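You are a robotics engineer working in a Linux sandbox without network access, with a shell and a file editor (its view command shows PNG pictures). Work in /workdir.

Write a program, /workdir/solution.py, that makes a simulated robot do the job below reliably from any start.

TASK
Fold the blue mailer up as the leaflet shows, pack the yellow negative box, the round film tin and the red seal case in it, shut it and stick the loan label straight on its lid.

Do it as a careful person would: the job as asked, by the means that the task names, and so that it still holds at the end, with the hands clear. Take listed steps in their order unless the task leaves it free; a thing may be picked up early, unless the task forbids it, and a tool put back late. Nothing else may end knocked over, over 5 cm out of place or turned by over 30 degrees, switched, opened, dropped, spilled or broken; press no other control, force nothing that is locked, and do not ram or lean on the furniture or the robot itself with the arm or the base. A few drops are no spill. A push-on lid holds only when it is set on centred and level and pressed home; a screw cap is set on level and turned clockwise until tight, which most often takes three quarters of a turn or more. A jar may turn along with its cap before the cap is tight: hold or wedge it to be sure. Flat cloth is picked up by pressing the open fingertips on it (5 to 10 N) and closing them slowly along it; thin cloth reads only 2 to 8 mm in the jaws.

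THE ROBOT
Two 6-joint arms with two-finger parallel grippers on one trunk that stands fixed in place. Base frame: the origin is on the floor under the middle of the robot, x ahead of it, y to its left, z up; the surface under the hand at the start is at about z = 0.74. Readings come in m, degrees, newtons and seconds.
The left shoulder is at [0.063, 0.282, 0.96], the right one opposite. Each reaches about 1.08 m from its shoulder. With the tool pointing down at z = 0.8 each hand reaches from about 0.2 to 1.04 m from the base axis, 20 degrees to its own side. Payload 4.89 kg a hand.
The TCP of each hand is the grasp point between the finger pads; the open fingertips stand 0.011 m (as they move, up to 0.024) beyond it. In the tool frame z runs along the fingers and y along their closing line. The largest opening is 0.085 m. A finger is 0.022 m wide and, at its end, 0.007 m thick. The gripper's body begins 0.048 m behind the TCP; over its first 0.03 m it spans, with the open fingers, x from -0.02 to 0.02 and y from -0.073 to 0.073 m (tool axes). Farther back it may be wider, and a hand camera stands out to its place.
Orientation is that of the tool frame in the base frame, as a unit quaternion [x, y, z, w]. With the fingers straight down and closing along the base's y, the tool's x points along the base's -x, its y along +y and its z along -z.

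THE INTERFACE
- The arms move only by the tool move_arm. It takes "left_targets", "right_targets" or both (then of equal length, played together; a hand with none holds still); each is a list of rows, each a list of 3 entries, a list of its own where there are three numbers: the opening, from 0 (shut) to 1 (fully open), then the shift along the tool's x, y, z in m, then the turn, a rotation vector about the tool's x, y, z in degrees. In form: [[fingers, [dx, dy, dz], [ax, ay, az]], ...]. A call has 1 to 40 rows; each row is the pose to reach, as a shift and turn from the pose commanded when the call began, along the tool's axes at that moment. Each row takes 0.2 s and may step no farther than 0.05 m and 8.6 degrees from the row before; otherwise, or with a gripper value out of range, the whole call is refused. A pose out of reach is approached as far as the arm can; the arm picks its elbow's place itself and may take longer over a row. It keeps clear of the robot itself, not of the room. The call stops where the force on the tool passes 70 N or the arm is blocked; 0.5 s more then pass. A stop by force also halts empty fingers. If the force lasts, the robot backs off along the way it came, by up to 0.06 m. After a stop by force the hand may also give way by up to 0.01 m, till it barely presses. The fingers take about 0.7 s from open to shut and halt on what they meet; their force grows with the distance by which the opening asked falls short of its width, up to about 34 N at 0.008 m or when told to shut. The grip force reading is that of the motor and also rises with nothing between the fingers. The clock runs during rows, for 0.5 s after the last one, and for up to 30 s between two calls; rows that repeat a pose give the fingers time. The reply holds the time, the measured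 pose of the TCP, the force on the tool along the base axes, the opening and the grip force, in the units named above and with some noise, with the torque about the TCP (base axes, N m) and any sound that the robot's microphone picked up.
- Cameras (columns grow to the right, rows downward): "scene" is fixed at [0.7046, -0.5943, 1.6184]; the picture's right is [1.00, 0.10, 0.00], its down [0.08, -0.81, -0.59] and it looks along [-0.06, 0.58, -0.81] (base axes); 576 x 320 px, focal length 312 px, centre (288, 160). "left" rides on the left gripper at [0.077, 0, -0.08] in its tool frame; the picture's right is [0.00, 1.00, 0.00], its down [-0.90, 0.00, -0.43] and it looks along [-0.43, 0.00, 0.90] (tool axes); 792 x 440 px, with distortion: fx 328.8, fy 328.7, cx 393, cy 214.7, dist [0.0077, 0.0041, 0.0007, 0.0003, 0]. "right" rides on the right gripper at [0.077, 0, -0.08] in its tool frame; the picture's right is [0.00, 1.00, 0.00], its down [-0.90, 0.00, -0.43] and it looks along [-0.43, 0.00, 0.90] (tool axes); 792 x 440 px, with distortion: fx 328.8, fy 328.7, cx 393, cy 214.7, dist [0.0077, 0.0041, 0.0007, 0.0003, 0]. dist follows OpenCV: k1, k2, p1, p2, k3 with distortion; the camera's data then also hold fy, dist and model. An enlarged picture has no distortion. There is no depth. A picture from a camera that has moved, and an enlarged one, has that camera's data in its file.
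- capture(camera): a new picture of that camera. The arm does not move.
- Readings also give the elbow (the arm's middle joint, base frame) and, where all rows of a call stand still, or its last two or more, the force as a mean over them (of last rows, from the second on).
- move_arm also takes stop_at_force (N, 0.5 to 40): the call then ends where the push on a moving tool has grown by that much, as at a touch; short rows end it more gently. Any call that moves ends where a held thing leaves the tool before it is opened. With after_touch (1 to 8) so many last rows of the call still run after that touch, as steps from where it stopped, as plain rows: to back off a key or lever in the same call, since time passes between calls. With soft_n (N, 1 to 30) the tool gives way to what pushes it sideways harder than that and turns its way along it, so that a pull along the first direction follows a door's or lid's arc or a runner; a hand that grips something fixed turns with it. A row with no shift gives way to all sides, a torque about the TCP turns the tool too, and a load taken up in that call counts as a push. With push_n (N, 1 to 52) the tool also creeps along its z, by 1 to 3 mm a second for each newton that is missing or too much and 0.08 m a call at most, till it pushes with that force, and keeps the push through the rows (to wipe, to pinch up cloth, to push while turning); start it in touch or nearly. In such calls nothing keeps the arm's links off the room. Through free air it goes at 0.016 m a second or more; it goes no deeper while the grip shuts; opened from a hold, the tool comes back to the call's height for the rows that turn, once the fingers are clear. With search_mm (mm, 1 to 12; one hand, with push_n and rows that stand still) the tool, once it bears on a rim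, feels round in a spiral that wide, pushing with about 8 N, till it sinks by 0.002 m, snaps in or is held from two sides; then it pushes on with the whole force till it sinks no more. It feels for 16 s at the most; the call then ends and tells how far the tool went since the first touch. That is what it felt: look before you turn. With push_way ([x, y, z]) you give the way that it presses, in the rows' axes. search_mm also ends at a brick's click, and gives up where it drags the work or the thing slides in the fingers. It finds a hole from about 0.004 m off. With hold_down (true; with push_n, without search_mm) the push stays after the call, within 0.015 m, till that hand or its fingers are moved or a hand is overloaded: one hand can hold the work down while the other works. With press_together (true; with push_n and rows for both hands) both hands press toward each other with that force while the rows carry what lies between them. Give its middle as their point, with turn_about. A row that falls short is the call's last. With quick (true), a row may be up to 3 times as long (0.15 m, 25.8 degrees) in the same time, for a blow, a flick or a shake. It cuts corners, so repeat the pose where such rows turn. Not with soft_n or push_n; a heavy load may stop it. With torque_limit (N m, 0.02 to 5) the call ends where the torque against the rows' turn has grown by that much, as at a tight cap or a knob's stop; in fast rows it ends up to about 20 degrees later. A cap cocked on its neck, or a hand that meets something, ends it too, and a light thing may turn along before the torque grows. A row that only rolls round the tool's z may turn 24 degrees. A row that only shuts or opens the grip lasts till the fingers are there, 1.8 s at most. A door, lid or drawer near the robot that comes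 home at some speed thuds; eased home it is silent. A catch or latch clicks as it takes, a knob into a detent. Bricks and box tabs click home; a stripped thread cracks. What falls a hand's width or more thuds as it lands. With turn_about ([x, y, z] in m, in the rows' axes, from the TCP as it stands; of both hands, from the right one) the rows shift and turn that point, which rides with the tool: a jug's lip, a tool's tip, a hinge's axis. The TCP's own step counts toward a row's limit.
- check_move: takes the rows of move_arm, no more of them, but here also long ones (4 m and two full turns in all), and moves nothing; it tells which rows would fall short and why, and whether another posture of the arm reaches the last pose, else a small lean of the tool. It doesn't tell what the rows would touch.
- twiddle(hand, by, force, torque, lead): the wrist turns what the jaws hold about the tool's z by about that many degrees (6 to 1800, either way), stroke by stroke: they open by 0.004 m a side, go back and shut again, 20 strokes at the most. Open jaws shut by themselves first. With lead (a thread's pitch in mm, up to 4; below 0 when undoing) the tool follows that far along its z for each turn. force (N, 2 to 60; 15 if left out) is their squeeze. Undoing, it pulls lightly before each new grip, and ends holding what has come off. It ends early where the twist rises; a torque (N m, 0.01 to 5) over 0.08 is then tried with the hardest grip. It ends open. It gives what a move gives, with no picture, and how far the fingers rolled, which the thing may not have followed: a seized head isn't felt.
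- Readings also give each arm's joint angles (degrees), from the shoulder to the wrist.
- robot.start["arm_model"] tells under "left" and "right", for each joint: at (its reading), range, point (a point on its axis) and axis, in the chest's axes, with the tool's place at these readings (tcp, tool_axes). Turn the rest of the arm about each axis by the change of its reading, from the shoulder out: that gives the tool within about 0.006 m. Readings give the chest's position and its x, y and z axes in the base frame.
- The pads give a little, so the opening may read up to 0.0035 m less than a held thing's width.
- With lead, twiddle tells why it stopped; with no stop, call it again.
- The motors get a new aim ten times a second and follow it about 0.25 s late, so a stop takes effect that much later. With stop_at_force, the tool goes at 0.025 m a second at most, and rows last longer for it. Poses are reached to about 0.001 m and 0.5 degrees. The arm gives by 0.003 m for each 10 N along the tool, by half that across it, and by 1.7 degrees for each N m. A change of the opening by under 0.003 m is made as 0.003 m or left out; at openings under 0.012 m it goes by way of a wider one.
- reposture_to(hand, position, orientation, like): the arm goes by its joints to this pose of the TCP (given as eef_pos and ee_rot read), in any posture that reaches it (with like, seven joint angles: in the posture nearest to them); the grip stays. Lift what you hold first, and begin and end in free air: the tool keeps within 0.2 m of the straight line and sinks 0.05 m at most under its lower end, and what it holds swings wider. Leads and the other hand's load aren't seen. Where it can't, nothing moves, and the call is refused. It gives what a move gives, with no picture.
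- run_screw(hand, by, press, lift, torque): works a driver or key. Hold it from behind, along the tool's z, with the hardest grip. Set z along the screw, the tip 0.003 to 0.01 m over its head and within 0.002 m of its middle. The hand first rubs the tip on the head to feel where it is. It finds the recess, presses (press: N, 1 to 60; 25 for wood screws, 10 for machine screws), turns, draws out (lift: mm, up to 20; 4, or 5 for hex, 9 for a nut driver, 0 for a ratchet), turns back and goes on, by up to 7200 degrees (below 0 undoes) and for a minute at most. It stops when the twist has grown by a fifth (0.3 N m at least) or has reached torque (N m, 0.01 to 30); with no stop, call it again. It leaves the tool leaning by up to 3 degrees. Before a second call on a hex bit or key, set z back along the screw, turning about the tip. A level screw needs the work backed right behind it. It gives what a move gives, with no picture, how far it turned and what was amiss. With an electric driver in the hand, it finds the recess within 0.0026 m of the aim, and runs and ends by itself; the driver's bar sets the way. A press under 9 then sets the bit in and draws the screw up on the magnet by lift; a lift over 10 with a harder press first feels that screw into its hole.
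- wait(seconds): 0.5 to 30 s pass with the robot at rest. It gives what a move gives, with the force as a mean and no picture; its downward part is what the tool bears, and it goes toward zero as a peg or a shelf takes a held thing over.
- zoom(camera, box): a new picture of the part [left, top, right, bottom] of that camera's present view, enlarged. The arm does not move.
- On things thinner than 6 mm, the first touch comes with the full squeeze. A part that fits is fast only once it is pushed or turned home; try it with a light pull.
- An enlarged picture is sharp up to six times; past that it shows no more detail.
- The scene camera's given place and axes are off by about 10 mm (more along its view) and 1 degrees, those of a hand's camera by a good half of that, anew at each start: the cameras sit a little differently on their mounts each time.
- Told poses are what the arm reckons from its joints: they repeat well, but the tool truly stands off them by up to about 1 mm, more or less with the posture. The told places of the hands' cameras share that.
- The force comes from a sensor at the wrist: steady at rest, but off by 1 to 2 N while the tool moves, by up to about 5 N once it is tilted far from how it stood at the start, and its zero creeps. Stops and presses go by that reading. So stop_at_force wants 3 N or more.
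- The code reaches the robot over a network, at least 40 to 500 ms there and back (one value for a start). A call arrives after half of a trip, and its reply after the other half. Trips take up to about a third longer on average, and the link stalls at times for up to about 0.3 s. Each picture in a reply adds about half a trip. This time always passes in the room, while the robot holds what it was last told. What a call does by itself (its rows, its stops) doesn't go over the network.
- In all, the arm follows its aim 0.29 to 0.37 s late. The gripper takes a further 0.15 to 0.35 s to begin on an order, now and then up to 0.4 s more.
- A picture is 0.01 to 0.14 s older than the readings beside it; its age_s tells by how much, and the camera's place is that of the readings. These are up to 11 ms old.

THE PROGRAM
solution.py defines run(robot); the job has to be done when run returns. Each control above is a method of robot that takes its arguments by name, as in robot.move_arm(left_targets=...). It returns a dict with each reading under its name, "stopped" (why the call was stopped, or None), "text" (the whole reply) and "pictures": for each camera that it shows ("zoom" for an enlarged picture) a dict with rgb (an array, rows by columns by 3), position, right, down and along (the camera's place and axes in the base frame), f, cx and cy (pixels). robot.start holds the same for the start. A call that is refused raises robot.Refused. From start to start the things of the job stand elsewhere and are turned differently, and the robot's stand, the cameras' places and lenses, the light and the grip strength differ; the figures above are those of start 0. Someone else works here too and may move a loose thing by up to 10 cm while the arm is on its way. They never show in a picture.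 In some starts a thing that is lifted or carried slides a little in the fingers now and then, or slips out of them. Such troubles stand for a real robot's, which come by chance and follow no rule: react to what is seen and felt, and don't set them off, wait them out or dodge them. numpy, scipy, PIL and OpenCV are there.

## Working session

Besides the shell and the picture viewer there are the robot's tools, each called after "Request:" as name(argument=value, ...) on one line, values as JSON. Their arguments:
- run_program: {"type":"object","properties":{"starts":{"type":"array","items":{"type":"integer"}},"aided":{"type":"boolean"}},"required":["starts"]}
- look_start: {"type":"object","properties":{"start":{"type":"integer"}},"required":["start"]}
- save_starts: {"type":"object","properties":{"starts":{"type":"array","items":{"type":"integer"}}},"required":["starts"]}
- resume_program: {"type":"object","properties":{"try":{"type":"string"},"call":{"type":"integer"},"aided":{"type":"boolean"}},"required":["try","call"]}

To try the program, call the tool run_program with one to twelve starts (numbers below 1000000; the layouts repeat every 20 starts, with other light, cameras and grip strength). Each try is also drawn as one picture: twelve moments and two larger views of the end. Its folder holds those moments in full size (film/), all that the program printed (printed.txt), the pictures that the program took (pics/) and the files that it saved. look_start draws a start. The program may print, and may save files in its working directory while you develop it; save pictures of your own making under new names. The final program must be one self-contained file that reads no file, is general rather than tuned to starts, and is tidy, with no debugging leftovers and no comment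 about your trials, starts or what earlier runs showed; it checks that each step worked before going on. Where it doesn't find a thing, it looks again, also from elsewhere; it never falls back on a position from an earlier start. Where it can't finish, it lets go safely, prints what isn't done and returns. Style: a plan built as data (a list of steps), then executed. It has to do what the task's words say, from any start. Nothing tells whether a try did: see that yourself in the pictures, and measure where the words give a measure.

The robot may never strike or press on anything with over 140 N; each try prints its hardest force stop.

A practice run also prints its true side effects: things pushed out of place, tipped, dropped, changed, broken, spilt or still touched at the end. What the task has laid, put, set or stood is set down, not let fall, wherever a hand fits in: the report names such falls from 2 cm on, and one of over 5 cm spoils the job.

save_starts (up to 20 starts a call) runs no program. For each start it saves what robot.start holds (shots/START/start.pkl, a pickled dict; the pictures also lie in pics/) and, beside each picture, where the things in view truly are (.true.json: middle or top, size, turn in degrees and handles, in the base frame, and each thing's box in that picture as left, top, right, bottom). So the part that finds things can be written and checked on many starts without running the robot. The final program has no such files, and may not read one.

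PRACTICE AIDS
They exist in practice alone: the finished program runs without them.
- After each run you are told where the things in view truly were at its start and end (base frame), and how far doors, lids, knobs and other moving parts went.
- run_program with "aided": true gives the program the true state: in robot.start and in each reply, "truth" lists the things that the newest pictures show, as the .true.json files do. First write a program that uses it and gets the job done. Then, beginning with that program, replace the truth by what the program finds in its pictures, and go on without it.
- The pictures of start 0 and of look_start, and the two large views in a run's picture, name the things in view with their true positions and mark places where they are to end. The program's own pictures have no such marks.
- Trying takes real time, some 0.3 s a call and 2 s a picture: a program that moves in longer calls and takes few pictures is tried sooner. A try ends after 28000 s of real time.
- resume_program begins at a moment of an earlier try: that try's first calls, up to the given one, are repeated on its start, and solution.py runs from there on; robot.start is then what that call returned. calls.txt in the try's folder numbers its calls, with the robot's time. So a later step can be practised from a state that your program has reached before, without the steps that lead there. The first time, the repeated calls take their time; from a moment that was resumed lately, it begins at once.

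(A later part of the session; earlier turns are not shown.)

```bash
cd /workdir; ls; ls src dev; wc -l src/*.py
```

```text
dev
pics
runs
shots
solution.py
src
start0
view
dev:
core.py
label.py
lay.py
lib0.py
lid.py
model.py
mont.py
pack.py
rect.py
srch.py
t_cal.py
t_plan.py
t_things.py
walls.py

src:
1_geometry.py
2_rig.py
3_sight.py
4_job.py
5_steps.py
6_plan.py
  219 src/1_geometry.py
  133 src/2_rig.py
  343 src/3_sight.py
  190 src/4_job.py
  453 src/5_steps.py
   92 src/6_plan.py
 1430 total
```

```bash
cd /workdir; cat src/1_geometry.py src/2_rig.py
```

```text
"""Folds the blue mailer, packs three things in it, shuts it and sticks the loan label on its lid.

Lengths are in mm, angles in degrees, forces in N. The mailer's frame has its origin on the table under the middle of
its floor, X toward the lid, Y to the left and Z up. A pose is that of a hand's TCP, with the opening of its fingers.
"""
import math
import re
from collections import namedtuple
from functools import partial

import cv2
import numpy as np
from scipy.optimize import least_squares
from scipy.spatial.transform import Rotation

# ---------------------------------------------------------------------------------------------------------- geometry

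HANDS = ('left', 'right')
TABLE = 740.
FULL_OPENING = 85.
UP = np.array([0., 0., 1.])
DOWN = np.diag([-1., 1., -1.])

Pose = namedtuple('Pose', 'p R g')


class Hitch(Exception):
    """Something did not go as planned; the step may be tried again after a new look."""


def vec(*parts):
    return np.array(parts, float)


def cos(angle):
    return math.cos(math.radians(angle))


def sin(angle):
    return math.sin(math.radians(angle))


def wrap(angle, period=360):
    return (angle + period / 2) % period - period / 2


def turn_y(angle):
    return np.array([[cos(angle), 0, sin(angle)], [0, 1, 0], [-sin(angle), 0, cos(angle)]])


def turn_z(angle):
    return np.array([[cos(angle), -sin(angle), 0], [sin(angle), cos(angle), 0], [0, 0, 1]])


def lean(toward, by, camera=180):
    """The tool pointing down with its camera on the bearing `camera`, then tipped `by` to the bearing `toward`."""
    return turn_z(toward) @ turn_y(by) @ turn_z(camera - 180 - toward) @ DOWN


def tip_length(g):
    return float(np.interp(g, [0, .25, .5, .75, 1], [23.6, 23.6, 22, 17.6, 10.6]))


def tip_corners(g, sides=(-1, 1)):
    """The corners of the fingertips along the tool's axes, from the point midway between the tips."""
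    return np.array([(x, side * (FULL_OPENING / 2 * g + y), z)
                     for x in (-11, 11) for side in sides for y, z in ((0, 0), (4.5, 0), (10, -6))])


def tip_at(point, R, g=0., across=0.):
    """The pose that brings the point between the fingertips, or one `across` along the closing line, to `point`."""
    return Pose(vec(*point) - R @ vec(0, across, tip_length(g)), R, g)


def pad_at(point, R, g, way):
    """The pose that brings the tip of the pad that lies toward `way` to `point`."""
    return tip_at(point, R, g, np.sign(R[:, 1] @ way) * FULL_OPENING / 2 * g)


def against(point, R, normal=UP, g=0.):
    """The pose in which the fingertips just touch, at `point`, a surface with that normal."""
    return tip_at(vec(*point) + normal * (tip_corners(g) @ R.T @ -normal).max(), R, g)


def one_against(point, R, normal, g, way):
    """Like `against`, for the one finger that lies toward `way`."""
    side = np.sign(R[:, 1] @ way)
    across = side * (FULL_OPENING / 2 * g + 2.25)
    corners = tip_corners(g, [side]) - vec(0, across, 0)
    return tip_at(point + normal * (corners @ R.T @ -normal).max(), R, g, across)


def shifted(pose, by, g=None):
    return Pose(pose.p + by, pose.R, pose.g if g is None else g)


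def looking(point, distance, camera=180, slant=0):
    """The pose in which a hand's camera looks at `point` from the bearing `camera`, `slant` off the vertical."""
    R = turn_z(camera - 180) @ DOWN @ turn_y(25.5 - slant)
    return Pose(vec(*point) - R @ (distance * vec(-.43, 0, .903) + vec(77, 0, -80)), R, 1.)


class Frame:
    """A level frame in the room. With `mirror` its Y runs to the right, so that poses serve for either side."""

    def __init__(self, x, y, yaw, z=TABLE, mirror=False):
        self.origin, self.yaw, self.mirror = vec(x, y, z), yaw, mirror
        self.flip = np.diag([1., -1. if mirror else 1., 1.])
        self.R = turn_z(yaw) @ self.flip

    def __call__(self, item):
        """A point, points, a pose or a list of poses, from this frame into the robot's."""
        if isinstance(item, Pose):
            return Pose(self(item.p), self.R @ item.R @ self.flip, item.g)
        if isinstance(item, list):
            return [self(part) for part in item]
        return self.origin + np.asarray(item) @ self.R.T

    def local(self, item):
        if isinstance(item, Pose):
            return Pose(self.local(item.p), self.R.T @ item.R @ self.flip, item.g)
        return (np.asarray(item) - self.origin) @ self.R


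class Prism:
    """A convex outline drawn out from z = 0 to `height`. `bare(a, b)` tells sides that lack the faces' colour."""

    def __init__(self, outline, height, bare=lambda a, b: False):
        start = np.array(outline, float)
        if cv2.contourArea(np.float32(start), oriented=True) < 0:
            start = start[::-1]
        end = np.roll(start, -1, 0)
        lengths = np.linalg.norm(end - start, axis=1)
        along = np.c_[(end - start) / lengths[:, None], 0 * lengths]
        self.sides = len(start)
        self.corners = np.array([(*point, z) for z in (0, height) for point in start])
        self.normals = np.vstack([np.cross(along, UP), -UP, UP])
        self.offsets = np.r_[(self.normals[:-2, :2] * start).sum(1), 0, height]
        self.coloured = np.array([not bare(a, b) for a, b in zip(start, end)] + [True, True])
        marks = [((*(a + (b - a) * (k + .5) / count), z), way)
                 for a, b, way, count in zip(start, end, along, np.ceil(lengths / 6).astype(int))
                 for k in range(count) for z in (0, height)]
        self.marks, self.tangents = (np.array(part) for part in zip(*marks))


def rectangle(length, width):
    return [(x * length / 2, y * width / 2) for x, y in ((-1, -1), (1, -1), (1, 1), (-1, 1))]


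# -------------------------------------------------------------------------------------------------------- the mailer

BOARD = 3.
RIM = 66.
Panel = namedtuple('Panel', 'parent hinge outward outline')


def blank():
    """The panels of the flat mailer; each hangs by a crease on its parent. L and R name those of the two sides."""
    def both(half):
        return half + [(x, -y) for x, y in half[::-1]]

    panels = {
        'floor': Panel(None, None, None, both([(-61.5, 108.3), (61.5, 108.3)])),
        'front': Panel('floor', (-61.5, 0), (-1, 0), both([(-124.3, 104.7), (-61.5, 104.7)])),
        'back': Panel('floor', (61.5, 0), (1, 0), both([(61.5, 104.7), (124.5, 104.7)])),
        'lid': Panel('back', (124.5, 0), (1, 0), both([(124.5, 97.3), (244, 97.3)])),
        'flap': Panel('lid', (244, 0), (1, 0), both([(244, 92.5), (282, 92.5), (295, 86), (300, 73)]))}
    ear = [(66, 104.7), (66, 159.5), (69, 162.4), (106.5, 162.4), (119.7, 138), (122.4, 104.7)]
    for side, sign in (('L', 1), ('R', -1)):
        for name, parent, outline in (
                ('front ear', 'front', [(-x, y) for x, y in ear]),
                ('back ear', 'back', ear),
                ('outer', 'floor', [(-62.5, 108.3), (-62.5, 171.4), (62.5, 171.4), (62.5, 108.3)]),
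                ('top', side + 'outer', [(-58.7, 171.4), (-58.7, 178), (58.7, 178), (58.7, 171.4)]),
                ('inner', side + 'top', [(-58.4, 178), (-55.8, 239.8), (55.8, 239.8), (58.4, 178)]),
                ('wing', 'lid', [(127, 97.3), (129, 109), (139, 123.5), (157, 139), (178, 151), (218, 151), (237, 97.3)])):
            panels[side + name] = Panel(parent, (0, sign * outline[0][1]), (0, sign), [(x, sign * y) for x, y in outline])
    return panels


PANELS = blank()


def panel_prism(name):
    creases = [panel for other, panel in PANELS.items() if panel.parent and name in (other, panel.parent)]

    def cut(a, b):
        return not any(max(abs((end - crease.hinge) @ crease.outward) for end in (a, b)) < .1 for crease in creases)
    return Prism(PANELS[name].outline, BOARD, cut)


PRISMS = {name: panel_prism(name) for name in PANELS}


def folded(bends, R=np.eye(3), t=np.zeros(3)):
    """Where each panel lies, as (R, t), when the creases are bent by the given angles and the floor lies at (R, t)."""
    places = {'floor': (R, t)}
    for name, (parent, hinge, outward, _) in PANELS.items():
        if parent:
            base, shift = places[parent]
            angle, out, pivot = bends.get(name, 0), vec(*outward, 0), vec(*hinge, BOARD / 2)
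            swing = np.outer(UP, out) - np.outer(out, UP)
            turn = np.eye(3) + sin(angle) * swing + (1 - cos(angle)) * swing @ swing
            places[name] = base @ turn, base @ (pivot - turn @ pivot) + shift
    return places


def spot(name, point, bends):
    """Where a point of the flat blank is once it is folded, and the normal of that panel's outer face."""
    R, t = folded(bends)[name]
    return R @ vec(*point) + t, -R[:, 2]


def pushing(name, x, y, R, bends):
    """The pose in which the shut fingers touch a panel's outer face."""
    point, normal = spot(name, (x, y, 0), bends)
    return against(point, R, normal)


# -------------------------------------------------------------------------------------------------------------- arms

class Rig:
    """Both arms. It keeps each hand's aim, so that paths can be given as poses in the robot's frame."""

    GIVE = 2.3  # N for each mm that an arm gives

    def __init__(self, robot):
        self.robot, self.reply, self.clicked = robot, robot.start, False
        self.aim = {hand: self.measured(hand, min(1., self.width(hand) / FULL_OPENING)) for hand in HANDS}

    def measured(self, hand, g=None):
        return Pose(1000 * vec(*self.reply[hand + '_eef_pos']), Rotation.from_quat(self.reply[hand + '_ee_rot']).as_matrix(),
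                    self.aim[hand].g if g is None else g)

    def width(self, hand):
        return 1000 * self.reply[hand + '_width']

    def grip(self, hand):
        return self.reply[hand + '_grasp_force']

    def rows(self, paths, step):
        """Cuts paths that are played together into rows no longer than `step`; a shorter path waits at its end."""
        rows = {hand: [self.aim[hand]] for hand in paths}
        for k in range(max(map(len, paths.values()))):
            legs = {hand: (rows[hand][-1], path[min(k, len(path) - 1)]) for hand, path in paths.items()}
            spins = {hand: Rotation.from_matrix(a.R.T @ b.R).as_rotvec() for hand, (a, b) in legs.items()}
            count = max(math.ceil(max(np.linalg.norm(b.p - a.p) / step, np.degrees(np.linalg.norm(spins[hand])) / 7.5, .1)
                                  - 1e-6) for hand, (a, b) in legs.items())
            for hand, (a, b) in legs.items():
                rows[hand] += [Pose(a.p + (b.p - a.p) * t, a.R @ Rotation.from_rotvec(spins[hand] * t).as_matrix(), b.g)
                               for t in np.arange(1, count + 1) / count]
        return {hand: poses[1:] for hand, poses in rows.items()}

    def targets(self, hand, poses):
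        origin, axes, _ = self.aim[hand]
        return [[float(g), (axes.T @ (p - origin) / 1000).tolist(), Rotation.from_matrix(axes.T @ R).as_rotvec(True).tolist()]
                for p, R, g in poses]

    def play(self, paths, step=40, settle=0, carrying=False, **options):
        """Moves along the paths; gives None, or why the move was cut short."""
        rows = self.rows({hand: path if isinstance(path, list) else [path] for hand, path in paths.items()}, step)
        rows = {hand: poses + poses[-1:] * settle for hand, poses in rows.items()}
        while any(rows.values()):
            count = 1
            while count < min(40, *map(len, rows.values())) and all(
                    np.trace(self.aim[hand].R.T @ poses[count].R) > -.85 for hand, poses in rows.items()):
                count += 1
            self.reply = self.robot.move_arm(
                **{hand + '_targets': self.targets(hand, poses[:count]) for hand, poses in rows.items()}, **options)
            text = self.reply['text']
            self.clicked |= 'click' in text
            why = self.reply['stopped'] or next((line for line in text.splitlines() if 'out of reach' in line), None)
            for hand, poses in rows.items():
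                self.aim[hand] = self.measured(hand, poses[count - 1].g) if why or 'push_n' in options else poses[count - 1]
            if why and (carrying or 'left the tool' not in why):
                return why
            if why:
                row = int(re.search(r'row (\d+)', why).group(1))
                rows = self.rows({hand: poses[row - 1:] for hand, poses in rows.items()}, step)
            else:
                rows = {hand: poses[count:] for hand, poses in rows.items()}
        return None

    def go(self, paths, limit=None, **how):
        """Moves along the paths, and never pushes harder than `limit`."""
        why = self.play(paths, **how, **({'stop_at_force': limit} if limit else {}))
        if why:
            raise Hitch(why)

    def glide(self, paths, **how):
        """A move that ends in free air, where the hands stand at their aims."""
        self.go(paths, settle=1, **how)
        for hand in paths:
            self.aim[hand] = self.measured(hand)

    def feel(self, hand, way, step=2, force=4, **how):
        """Moves by `way` at most, till the hand touches something; gives its pose there."""
        why = self.play({hand: shifted(self.aim[hand], way)}, step, stop_at_force=force, **how)
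        if not why or 'as much as was asked' not in why:
            raise Hitch(why or 'felt nothing where something should be')
        return self.aim[hand]

    def bear(self, hand, force):
        """Presses down with that force, and keeps it up until the hand is moved."""
        pose = self.aim[hand]
        self.go({hand: pose}, settle=7, push_n=force, push_way=(pose.R.T @ -UP).tolist(), hold_down=True)
        self.aim[hand] = shifted(self.aim[hand], -UP * force / self.GIVE)

    def rise(self, hand, height, step=12, **how):
        self.glide({hand: shifted(self.aim[hand], height * UP)}, step=step, **how)

    def fingers(self, hand, g, **how):
        self.go({hand: self.aim[hand]._replace(g=g)}, settle=3, **how)


class Work:
    """Work at the mailer. Its poses are written for the right hand, with the left one helping; side 'L' mirrors them."""

    def __init__(self, job, side='R'):
        self.job, self.rig, self.side = job, job.rig, side
        self.hand, self.helper = HANDS if side == 'L' else HANDS[::-1]
        self.frame, self.way_out = job.mailer.frame(mirror=side == 'L'), None

    def bend(self, name):
        bends = self.job.mailer.bends
        return bends[name] if name in bends else bends[self.side + name]

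    def paths(self, path, helper):
        return {hand: self.frame(way) for hand, way in ((self.hand, path), (self.helper, helper)) if way is not None}

    def go(self, path=None, helper=None, **how):
        self.rig.go(self.paths(path, helper), **how)

    def glide(self, path=None, helper=None, **how):
        self.rig.glide(self.paths(path, helper), **how)

    def feel(self, way, **how):
        return self.frame.local(self.rig.feel(self.hand, self.frame.R @ way, **how))

    def hold(self, pose, force=30, approach=(-25, 25, 90)):
        """The helper comes down on the mailer at `pose` and holds it there."""
        self.way_out = [shifted(pose, 12 * UP), shifted(pose, vec(*approach))]
        self.glide(helper=self.way_out[1])
        self.job.confirm(self.helper)
        self.glide(helper=[shifted(pose, vec(*approach) * 20 / approach[2]), shifted(pose, 6 * UP)], step=20)
        self.rig.feel(self.helper, -18 * UP)
        self.rig.bear(self.helper, force)

    def release(self):
        self.glide(helper=self.way_out, step=15)
```

```bash
cd /workdir; cat src/3_sight.py
```

```text
# ------------------------------------------------------------------------------------------------------------- sight

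class View:
    """A hand camera's picture, freed of distortion. `clear` leaves out the fingers, unless what they hold is wanted."""

    def __init__(self, hand, picture, opening, mount, holding=False):
        self.hand = hand
        self.focal = vec(picture['f'], picture.get('fy', picture['f']))
        self.centre = vec(picture['cx'], picture['cy']) - .5
        lens = np.array([[self.focal[0], 0, self.centre[0]], [0, self.focal[1], self.centre[1]], [0, 0, 1]])
        rows, columns = picture['rgb'].shape[:2]
        u, v = cv2.initUndistortRectifyMap(lens, vec(*picture.get('dist', [0] * 5)), None, lens, (columns, rows), cv2.CV_32F)
        self.rgb = cv2.remap(np.float32(picture['rgb']), u, v, cv2.INTER_LINEAR, borderMode=cv2.BORDER_REPLICATE)
        self.told = 1000 * vec(*picture['position']), np.array([picture[k] for k in ('right', 'down', 'along')], float)
        self.remount(mount)
        x, y = np.meshgrid(abs(np.arange(columns) - self.centre[0]), np.arange(rows) - self.centre[1])
        x, y = x / self.focal[0], y / self.focal[1] - .12
        self.clear = (y < 0) | (x > .47 + 1.4 * y) | ((x < .25 * opening - .03) & (y < .48)) | holding
        self.clear &= (u > 3) & (u < columns - 4) & (v > 3) & (v < rows - 4)

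    def remount(self, mount):
        """Corrects the told place of the camera by a shift and a turn along its own axes."""
        position, axes = self.told
        self.position = position + mount[:3] @ axes
        self.axes = Rotation.from_rotvec(np.radians(mount[3:])).as_matrix() @ axes

    def project(self, points):
        local = (points - self.position) @ self.axes.T
        return self.centre + self.focal * local[..., :2] / np.maximum(local[..., 2:], 20)

    def rays(self, pixels):
        return np.c_[(pixels - self.centre) / self.focal, np.ones(len(pixels))] @ self.axes


def sample(image, pixels):
    pixels = np.float32(pixels)
    return cv2.remap(np.float32(image), pixels[..., 0], pixels[..., 1], cv2.INTER_LINEAR)


def first_met(view, pixels, solids):
    """For each pixel: whether it should show the colour of the solids, and the depth of what it shows."""
    rays = view.rays(pixels)
    depth, coloured = np.full(len(rays), np.inf), np.zeros(len(rays), bool)
    for prism, R, t in solids:
        slope = rays @ R @ prism.normals.T
        crossing = (prism.offsets - prism.normals @ ((view.position - t) @ R)) / np.where(slope == 0, 1e-9, slope)
        entry = np.where(slope < 0, crossing, -np.inf)
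        near = entry.max(1)
        met = (near > 0) & (near < np.where(slope < 0, np.inf, crossing).min(1)) & (near < depth)
        depth[met], coloured[met] = near[met], prism.coloured[entry[met].argmax(1)]
    return coloured, depth


Edges = namedtuple('Edges', 'solid marks normals found expected')


def find_edges(view, colour, solids, reach):
    """Finds, within `reach` pixels, the visible borders of the solids' colour, which is where `colour` is above 0."""
    solid = np.concatenate([[k] * len(prism.marks) for k, (prism, _, _) in enumerate(solids)])
    marks = np.vstack([prism.marks for prism, _, _ in solids])
    points = np.vstack([prism.marks @ R.T + t for prism, R, t in solids])
    pixels = view.project(points)
    along = view.project(points + np.vstack([prism.tangents @ R.T for prism, R, _ in solids])) - pixels
    along /= np.linalg.norm(along, axis=1, keepdims=True) + 1e-9
    normals = along[:, ::-1] * [1, -1]
    shown, depth = first_met(view, np.vstack([pixels + k * normals for k in (-1.2, -.1, .1, 1.2)]), solids)
    shown, depth = shown.reshape(4, -1), depth.reshape(4, -1)[1:3].min(0)
    border = (shown[0] == shown[1]) & (shown[1] != shown[2]) & (shown[2] == shown[3])
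    border &= abs(depth - (points - view.position) @ view.axes[2]) < 2
    border &= sample(view.clear, pixels[None])[0] > .99
    normals[shown[2]] *= -1
    solid, marks, pixels, along, normals = (part[border] for part in (solid, marks, pixels, along, normals))
    if not border.any():
        return Edges(solid, marks, normals, pixels, 0)
    steps = np.arange(-reach - 2, reach + 2.1, .5)
    line = pixels[:, None] + steps[:, None] * normals[:, None]
    profile = sum(sample(colour, line + k * along[:, None]) for k in (-1.3, 0, 1.3)) / 3
    drop = profile[:, 2:-6] - profile[:, 6:-2]
    inside, outside = profile[:, :-8], np.minimum(profile[:, 6:-2], profile[:, 8:])
    worth = drop * (inside > 3) * (outside < .4 * inside) * (1 - .5 * (steps[4:-4] / reach) ** 2)
    rows, best = np.arange(len(pixels)), worth.argmax(1).clip(1, drop.shape[1] - 2)
    before, peak, after = (drop[rows, best + k] for k in (-1, 0, 1))
    offset = steps[4:-4][best] + .5 * ((before - after) / np.minimum(2 * (before - 2 * peak + after), -1e-6)).clip(-1, 1)
    good = worth[rows, best] > 6
    return Edges(solid[good], marks[good], normals[good], (pixels + offset[:, None] * normals)[good], len(pixels))


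def fit_edges(views, colours, model, values, spreads, reaches=(8, 4, 2.5, 2.5)):
    """Adjusts `values` so that the solids `model(values)` meet the colour's borders in the views.

    Gives the values and the share of the expected border that was met.
    """
    first = values = vec(*values)
    for reach in reaches:
        edges = [find_edges(view, colour, model(values), reach) for view, colour in zip(views, colours)]

        def misses(trial):
            _, R, t = zip(*model(trial))
            R, t = np.array(R), np.array(t)
            return np.concatenate([
                ((view.project(np.einsum('nij,nj->ni', R[e.solid], e.marks) + t[e.solid]) - e.found) * e.normals).sum(1)
                for view, e in zip(views, edges)])

        def cost(trial):
            miss = misses(trial) / (reach / 4)
            return np.r_[np.sign(miss) * np.sqrt(np.log1p(miss ** 2)) * reach / 4, (trial - first) / spreads]
        values = least_squares(cost, values, max_nfev=12, ftol=1e-3).x
    return values, (abs(misses(values)) < 1.2).sum() / max(1, sum(e.expected for e in edges))


def drawn(view, solids):
    """The picture, 1 for their colour and 0 for the rest, that the solids should give."""
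    image = np.zeros(view.clear.shape, np.float32)
    placed = [(prism, prism.corners @ R.T + t, (view.position - t) @ R) for prism, R, t in solids]
    for prism, corners, eye in sorted(placed, key=lambda entry: entry[1][:, 2].mean()):
        pixels, n = np.int32(view.project(corners) * 8), prism.sides
        for k in np.flatnonzero(prism.normals @ eye > prism.offsets)[::-1]:
            face = pixels[[k, (k + 1) % n, (k + 1) % n + n, k + n]] if k < n else pixels[(k - n) * n:][:n]
            cv2.fillConvexPoly(image, face, float(prism.coloured[k]), shift=3)
    return image


def match(views, evidence, shapes, around, radius, yaws, cell):
    """Where on the level of `around` a pattern best fits; gives (x, y, yaw) and a score of 1 at most.

    `evidence(view)` runs from -1 to 1. `shapes` are convex outlines, each with the evidence it asks for, one over the other.
    """
    half = int(max(np.linalg.norm(outline, axis=1).max() for outline, _ in shapes) / cell) + 1
    ticks = np.arange(-(radius // cell) - half, radius // cell + half + 1) * cell
    x, y = np.meshgrid(around[0] + ticks, around[1] + ticks, indexing='ij')
    level = np.dstack([x, y, 0 * x + around[2]])
    seen = sum(sample(evidence(view) * view.clear, view.project(level)) for view in views)
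    count = sum(sample(view.clear, view.project(level)) for view in views)
    seen, count = seen / np.maximum(count, 1), np.minimum(count, 1)
    best = None, 0
    for yaw in yaws:
        pattern = np.zeros((2 * half + 1,) * 2, np.float32)
        for outline, weight in shapes:
            corners = (np.array(outline) @ turn_z(yaw)[:2, :2].T)[:, ::-1] / cell + half
            cv2.fillConvexPoly(pattern, np.int32(corners * 8), weight, shift=3)
        pattern /= abs(pattern).sum()
        scores = cv2.matchTemplate(seen, pattern, cv2.TM_CCORR)
        scores /= np.maximum(cv2.matchTemplate(count, abs(pattern), cv2.TM_CCORR), .6) ** .7
        row, column = np.unravel_index(scores.argmax(), scores.shape)
        if scores[row, column] > best[1]:
            best = vec(x[row + half, 0], y[0, column + half], yaw), scores[row, column]
    return best


# ------------------------------------------------------------------------------------------------- seeing the mailer

def blue(view):
    return view.rgb[..., 2] - 1.25 * view.rgb[..., 0]


def blue_evidence(view):
    """1 where the picture shows the mailer's blue, -1 where it shows anything else, its cut edges included."""
    smooth = cv2.GaussianBlur(view.rgb, (0, 0), .6)
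    hue = (smooth[..., 2] - smooth[..., 0]) / (smooth.sum(-1) + 10)
    level = np.maximum(cv2.dilate(hue, np.ones((7, 7))), .34)
    return np.clip((hue / level - .525) / .175, -1, 1)


class Mailer:
    """Where the mailer stands and how far its creases are bent."""

    PLACE = ('x', 'y', 'yaw')

    def __init__(self, place, bends):
        self.place, self.bends = vec(*place), dict(bends)

    def __getitem__(self, key):
        return self.bends[key] if key in self.bends else self.place[self.PLACE.index(key)]

    def changed(self, changes):
        return Mailer([changes.get(key, self[key]) for key in self.PLACE],
                      {name: changes.get(name, bend) for name, bend in self.bends.items()})

    def frame(self, mirror=False):
        return Frame(*self.place, mirror=mirror)

    def rolled(self, side):
        return self[side + 'outer'] > 82 and self[side + 'top'] + self[side + 'inner'] > 160

    def showing(self):
        """The panels that aren't shut away under others."""
        return [name for name in PANELS if not ('ear' in name and self.rolled(name[0]))
                and not ('wing' in name and self['lid'] > 80)]

    def solids(self):
        frame = self.frame()
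        places = folded(self.bends, frame.R, frame.origin)
        return [(PRISMS[name], *places[name]) for name in self.showing()]


def find_blank(views):
    shapes = [(panel.outline, 1.) for panel in PANELS.values()]
    place, score = match(views, blue_evidence, shapes, (620, 0, TABLE), 400, range(-180, 180, 3), 5)
    return Mailer(place, {name: 0. for name in PANELS if name != 'floor'}) if score > .5 else None


def calibrate(views, mailer):
    """Fits both cameras' mounts together with the flat mailer's place; gives the mailer, the mounts and the fit."""
    def mounts(values):
        return {'left': values[3:9], 'right': values[9:15]}

    def model(values):
        for view in views:
            view.remount(mounts(values)[view.hand])
        return Mailer(values[:3], mailer.bends).solids()
    spreads = vec(50, 50, 20, *[4, 4, 8, .6, .6, .6] * 2)
    values, fit = fit_edges(views, [blue(view) for view in views], model, np.r_[mailer.place, np.zeros(12)], spreads,
                            (20, 12, 8, 4, 2.5, 2.5))
    return Mailer(values[:3], mailer.bends), mounts(values), fit


def track(views, before, expected):
    """The mailer as the views show it, after a step that should have brought about `expected`; and the fit."""
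    colours = [blue(view) for view in views]
    weights = [blue_evidence(view) * view.clear for view in views]

    def cover(mailer):
        solids = mailer.solids()
        return sum(float(np.vdot(drawn(view, solids), weight)) for view, weight in zip(views, weights))

    def scan(mailer, ways, amounts):
        """The best of the changes along `ways`; of equal ones, the smallest."""
        options = [(mailer.changed({key: mailer[key] + way * amount for key, way in ways.items()}), amount)
                   for amount in amounts]
        return max(options, key=lambda option: cover(option[0]) - .5 * abs(option[1]))[0]

    def polish(mailer, reaches):
        keys = [*Mailer.PLACE, *mailer.showing()[1:]]
        spreads = vec(*(10 if key in Mailer.PLACE or key in expected else 3 for key in keys))
        values, fit = fit_edges(views, colours, lambda trial: mailer.changed(dict(zip(keys, trial))).solids(),
                                [mailer[key] for key in keys], spreads, reaches)
        return mailer.changed(dict(zip(keys, values))), fit

    def settle(mailer, strides):
        for stride in strides:
            for key in Mailer.PLACE:
                mailer = scan(mailer, {key: .5 if key == 'yaw' else 1}, stride * np.arange(-3, 4))
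        for name in [name for name in PANELS if name in expected] * 2:
            mailer = scan(mailer, {name: 1}, np.r_[0, np.arange(-60, 125, 3) - mailer[name]])
            for child in expected:
                if child in PANELS and PANELS[child].parent == name and PANELS[child].outward == PANELS[name].outward:
                    mailer = scan(mailer, {name: 1, child: -1}, np.arange(-24, 25, 3))
        return polish(mailer, (6, 3, 2.5))

    guess = max(before.changed(expected), before, key=cover)
    mailer, fit = settle(guess, (4, 2))
    if fit < GOOD_FIT:
        mailer, fit = max((mailer, fit), *(settle(start, (30, 20, 12, 8, 4, 2)) for start in (before.changed(expected), before)),
                          key=lambda result: cover(result[0]))
    return mailer, fit


GOOD_FIT = .6

# ----------------------------------------------------------------------------------------------- seeing other things


def channels(view):
    return np.moveaxis(view.rgb, -1, 0)


def yellow(view):
    r, g, b = channels(view)
    return np.minimum(r, g) - 2.1 * b - 8


def red(view):
    r, g, b = channels(view)
    return r - 1.9 * np.maximum(g, b) - 5


def green(view):
    r, g, b = channels(view)
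    return g - 1.12 * np.maximum(r, b)


def silver(view):
    return np.minimum(view.rgb.min(-1) - .76 * view.rgb.max(-1), .3 * (view.rgb.max(-1) - 70))


def bright(view):
    white = view.rgb[..., 2]
    return white - .7 * np.maximum(cv2.dilate(cv2.blur(white, (3, 3)), np.ones((25, 25))), 70)


def paper(view):
    r, g, b = channels(view)
    return np.minimum(np.minimum(b - .76 * r, r - .76 * b), .5 * bright(view))


def circle(diameter):
    return [(diameter / 2 * cos(angle), diameter / 2 * sin(angle)) for angle in range(0, 360, 15)]


def plate(length, width, ring):
    """The pattern of a rectangle of one colour on a ground of another."""
    return [(rectangle(length + 2 * ring, width + 2 * ring), -1.), (rectangle(length, width), 1.)]


# A thing is found by the pattern of its colour, and then placed exactly by the outline of its bright part.
Look = namedtuple('Look', 'colour shapes bright_part yaws')
HALF_TURN = range(-90, 90, 5)
YELLOW_BOX = Look(yellow, plate(105, 48, 4) + [(rectangle(80, 30), -.5)], rectangle(80, 29.5), HALF_TURN)
RED_CASE = Look(red, plate(70, 46, 4) + [(rectangle(54, 28), -.5)], rectangle(54, 28.5), HALF_TURN)
TIN = Look(silver, [(circle(74), -1.), (circle(56), 1.)], circle(56), [0])
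TIN_STICKER = Look(paper, plate(36.5, 18.5, 8), rectangle(36.5, 18.5), HALF_TURN)
FELT = Look(green, plate(138, 238, 15) + [(rectangle(110, 215), .15)], None, HALF_TURN)
LABEL = Look(paper, plate(92, 114, 16), rectangle(92, 114), HALF_TURN)
FEEDER_TOP = TABLE + 75


def locate(views, look, around, radius):
    """A thing whose top is level with `around`, as a frame on the middle of that top; None if it isn't there."""
    def evidence(view):
        return np.tanh(look.colour(view) / (.02 * view.rgb.sum(-1) + 2))
    place, score = match(views, evidence, look.shapes, around, radius, look.yaws, 2)
    if score < .45:
        return None
    if look.bright_part:
        prism = Prism(look.bright_part, .1)
        place, _ = fit_edges(views, [bright(view) for view in views],
                             lambda trial: [(prism, turn_z(trial[2]), vec(*trial[:2], around[2]))], place, vec(5, 5, 5))
    return Frame(*place, around[2])


def locate_label(views, around, radius):
    """The label on its feeder; its X runs from its free edge toward the feeder's dark top."""
    label = locate(views, LABEL, around, radius)
    if label:
        patch = np.dstack(np.meshgrid(np.arange(54, 86, 4), np.arange(-40, 41, 8), [0]))

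        def warmth(yaw):
            pixels = views[0].project(Frame(*label.origin[:2], yaw, around[2])(patch))
            return np.median(sample(views[0].rgb[..., 0] - views[0].rgb[..., 2], pixels))
        label = Frame(*label.origin[:2], wrap(min(label.yaw, label.yaw + 180, key=warmth)), around[2])
    return label
```

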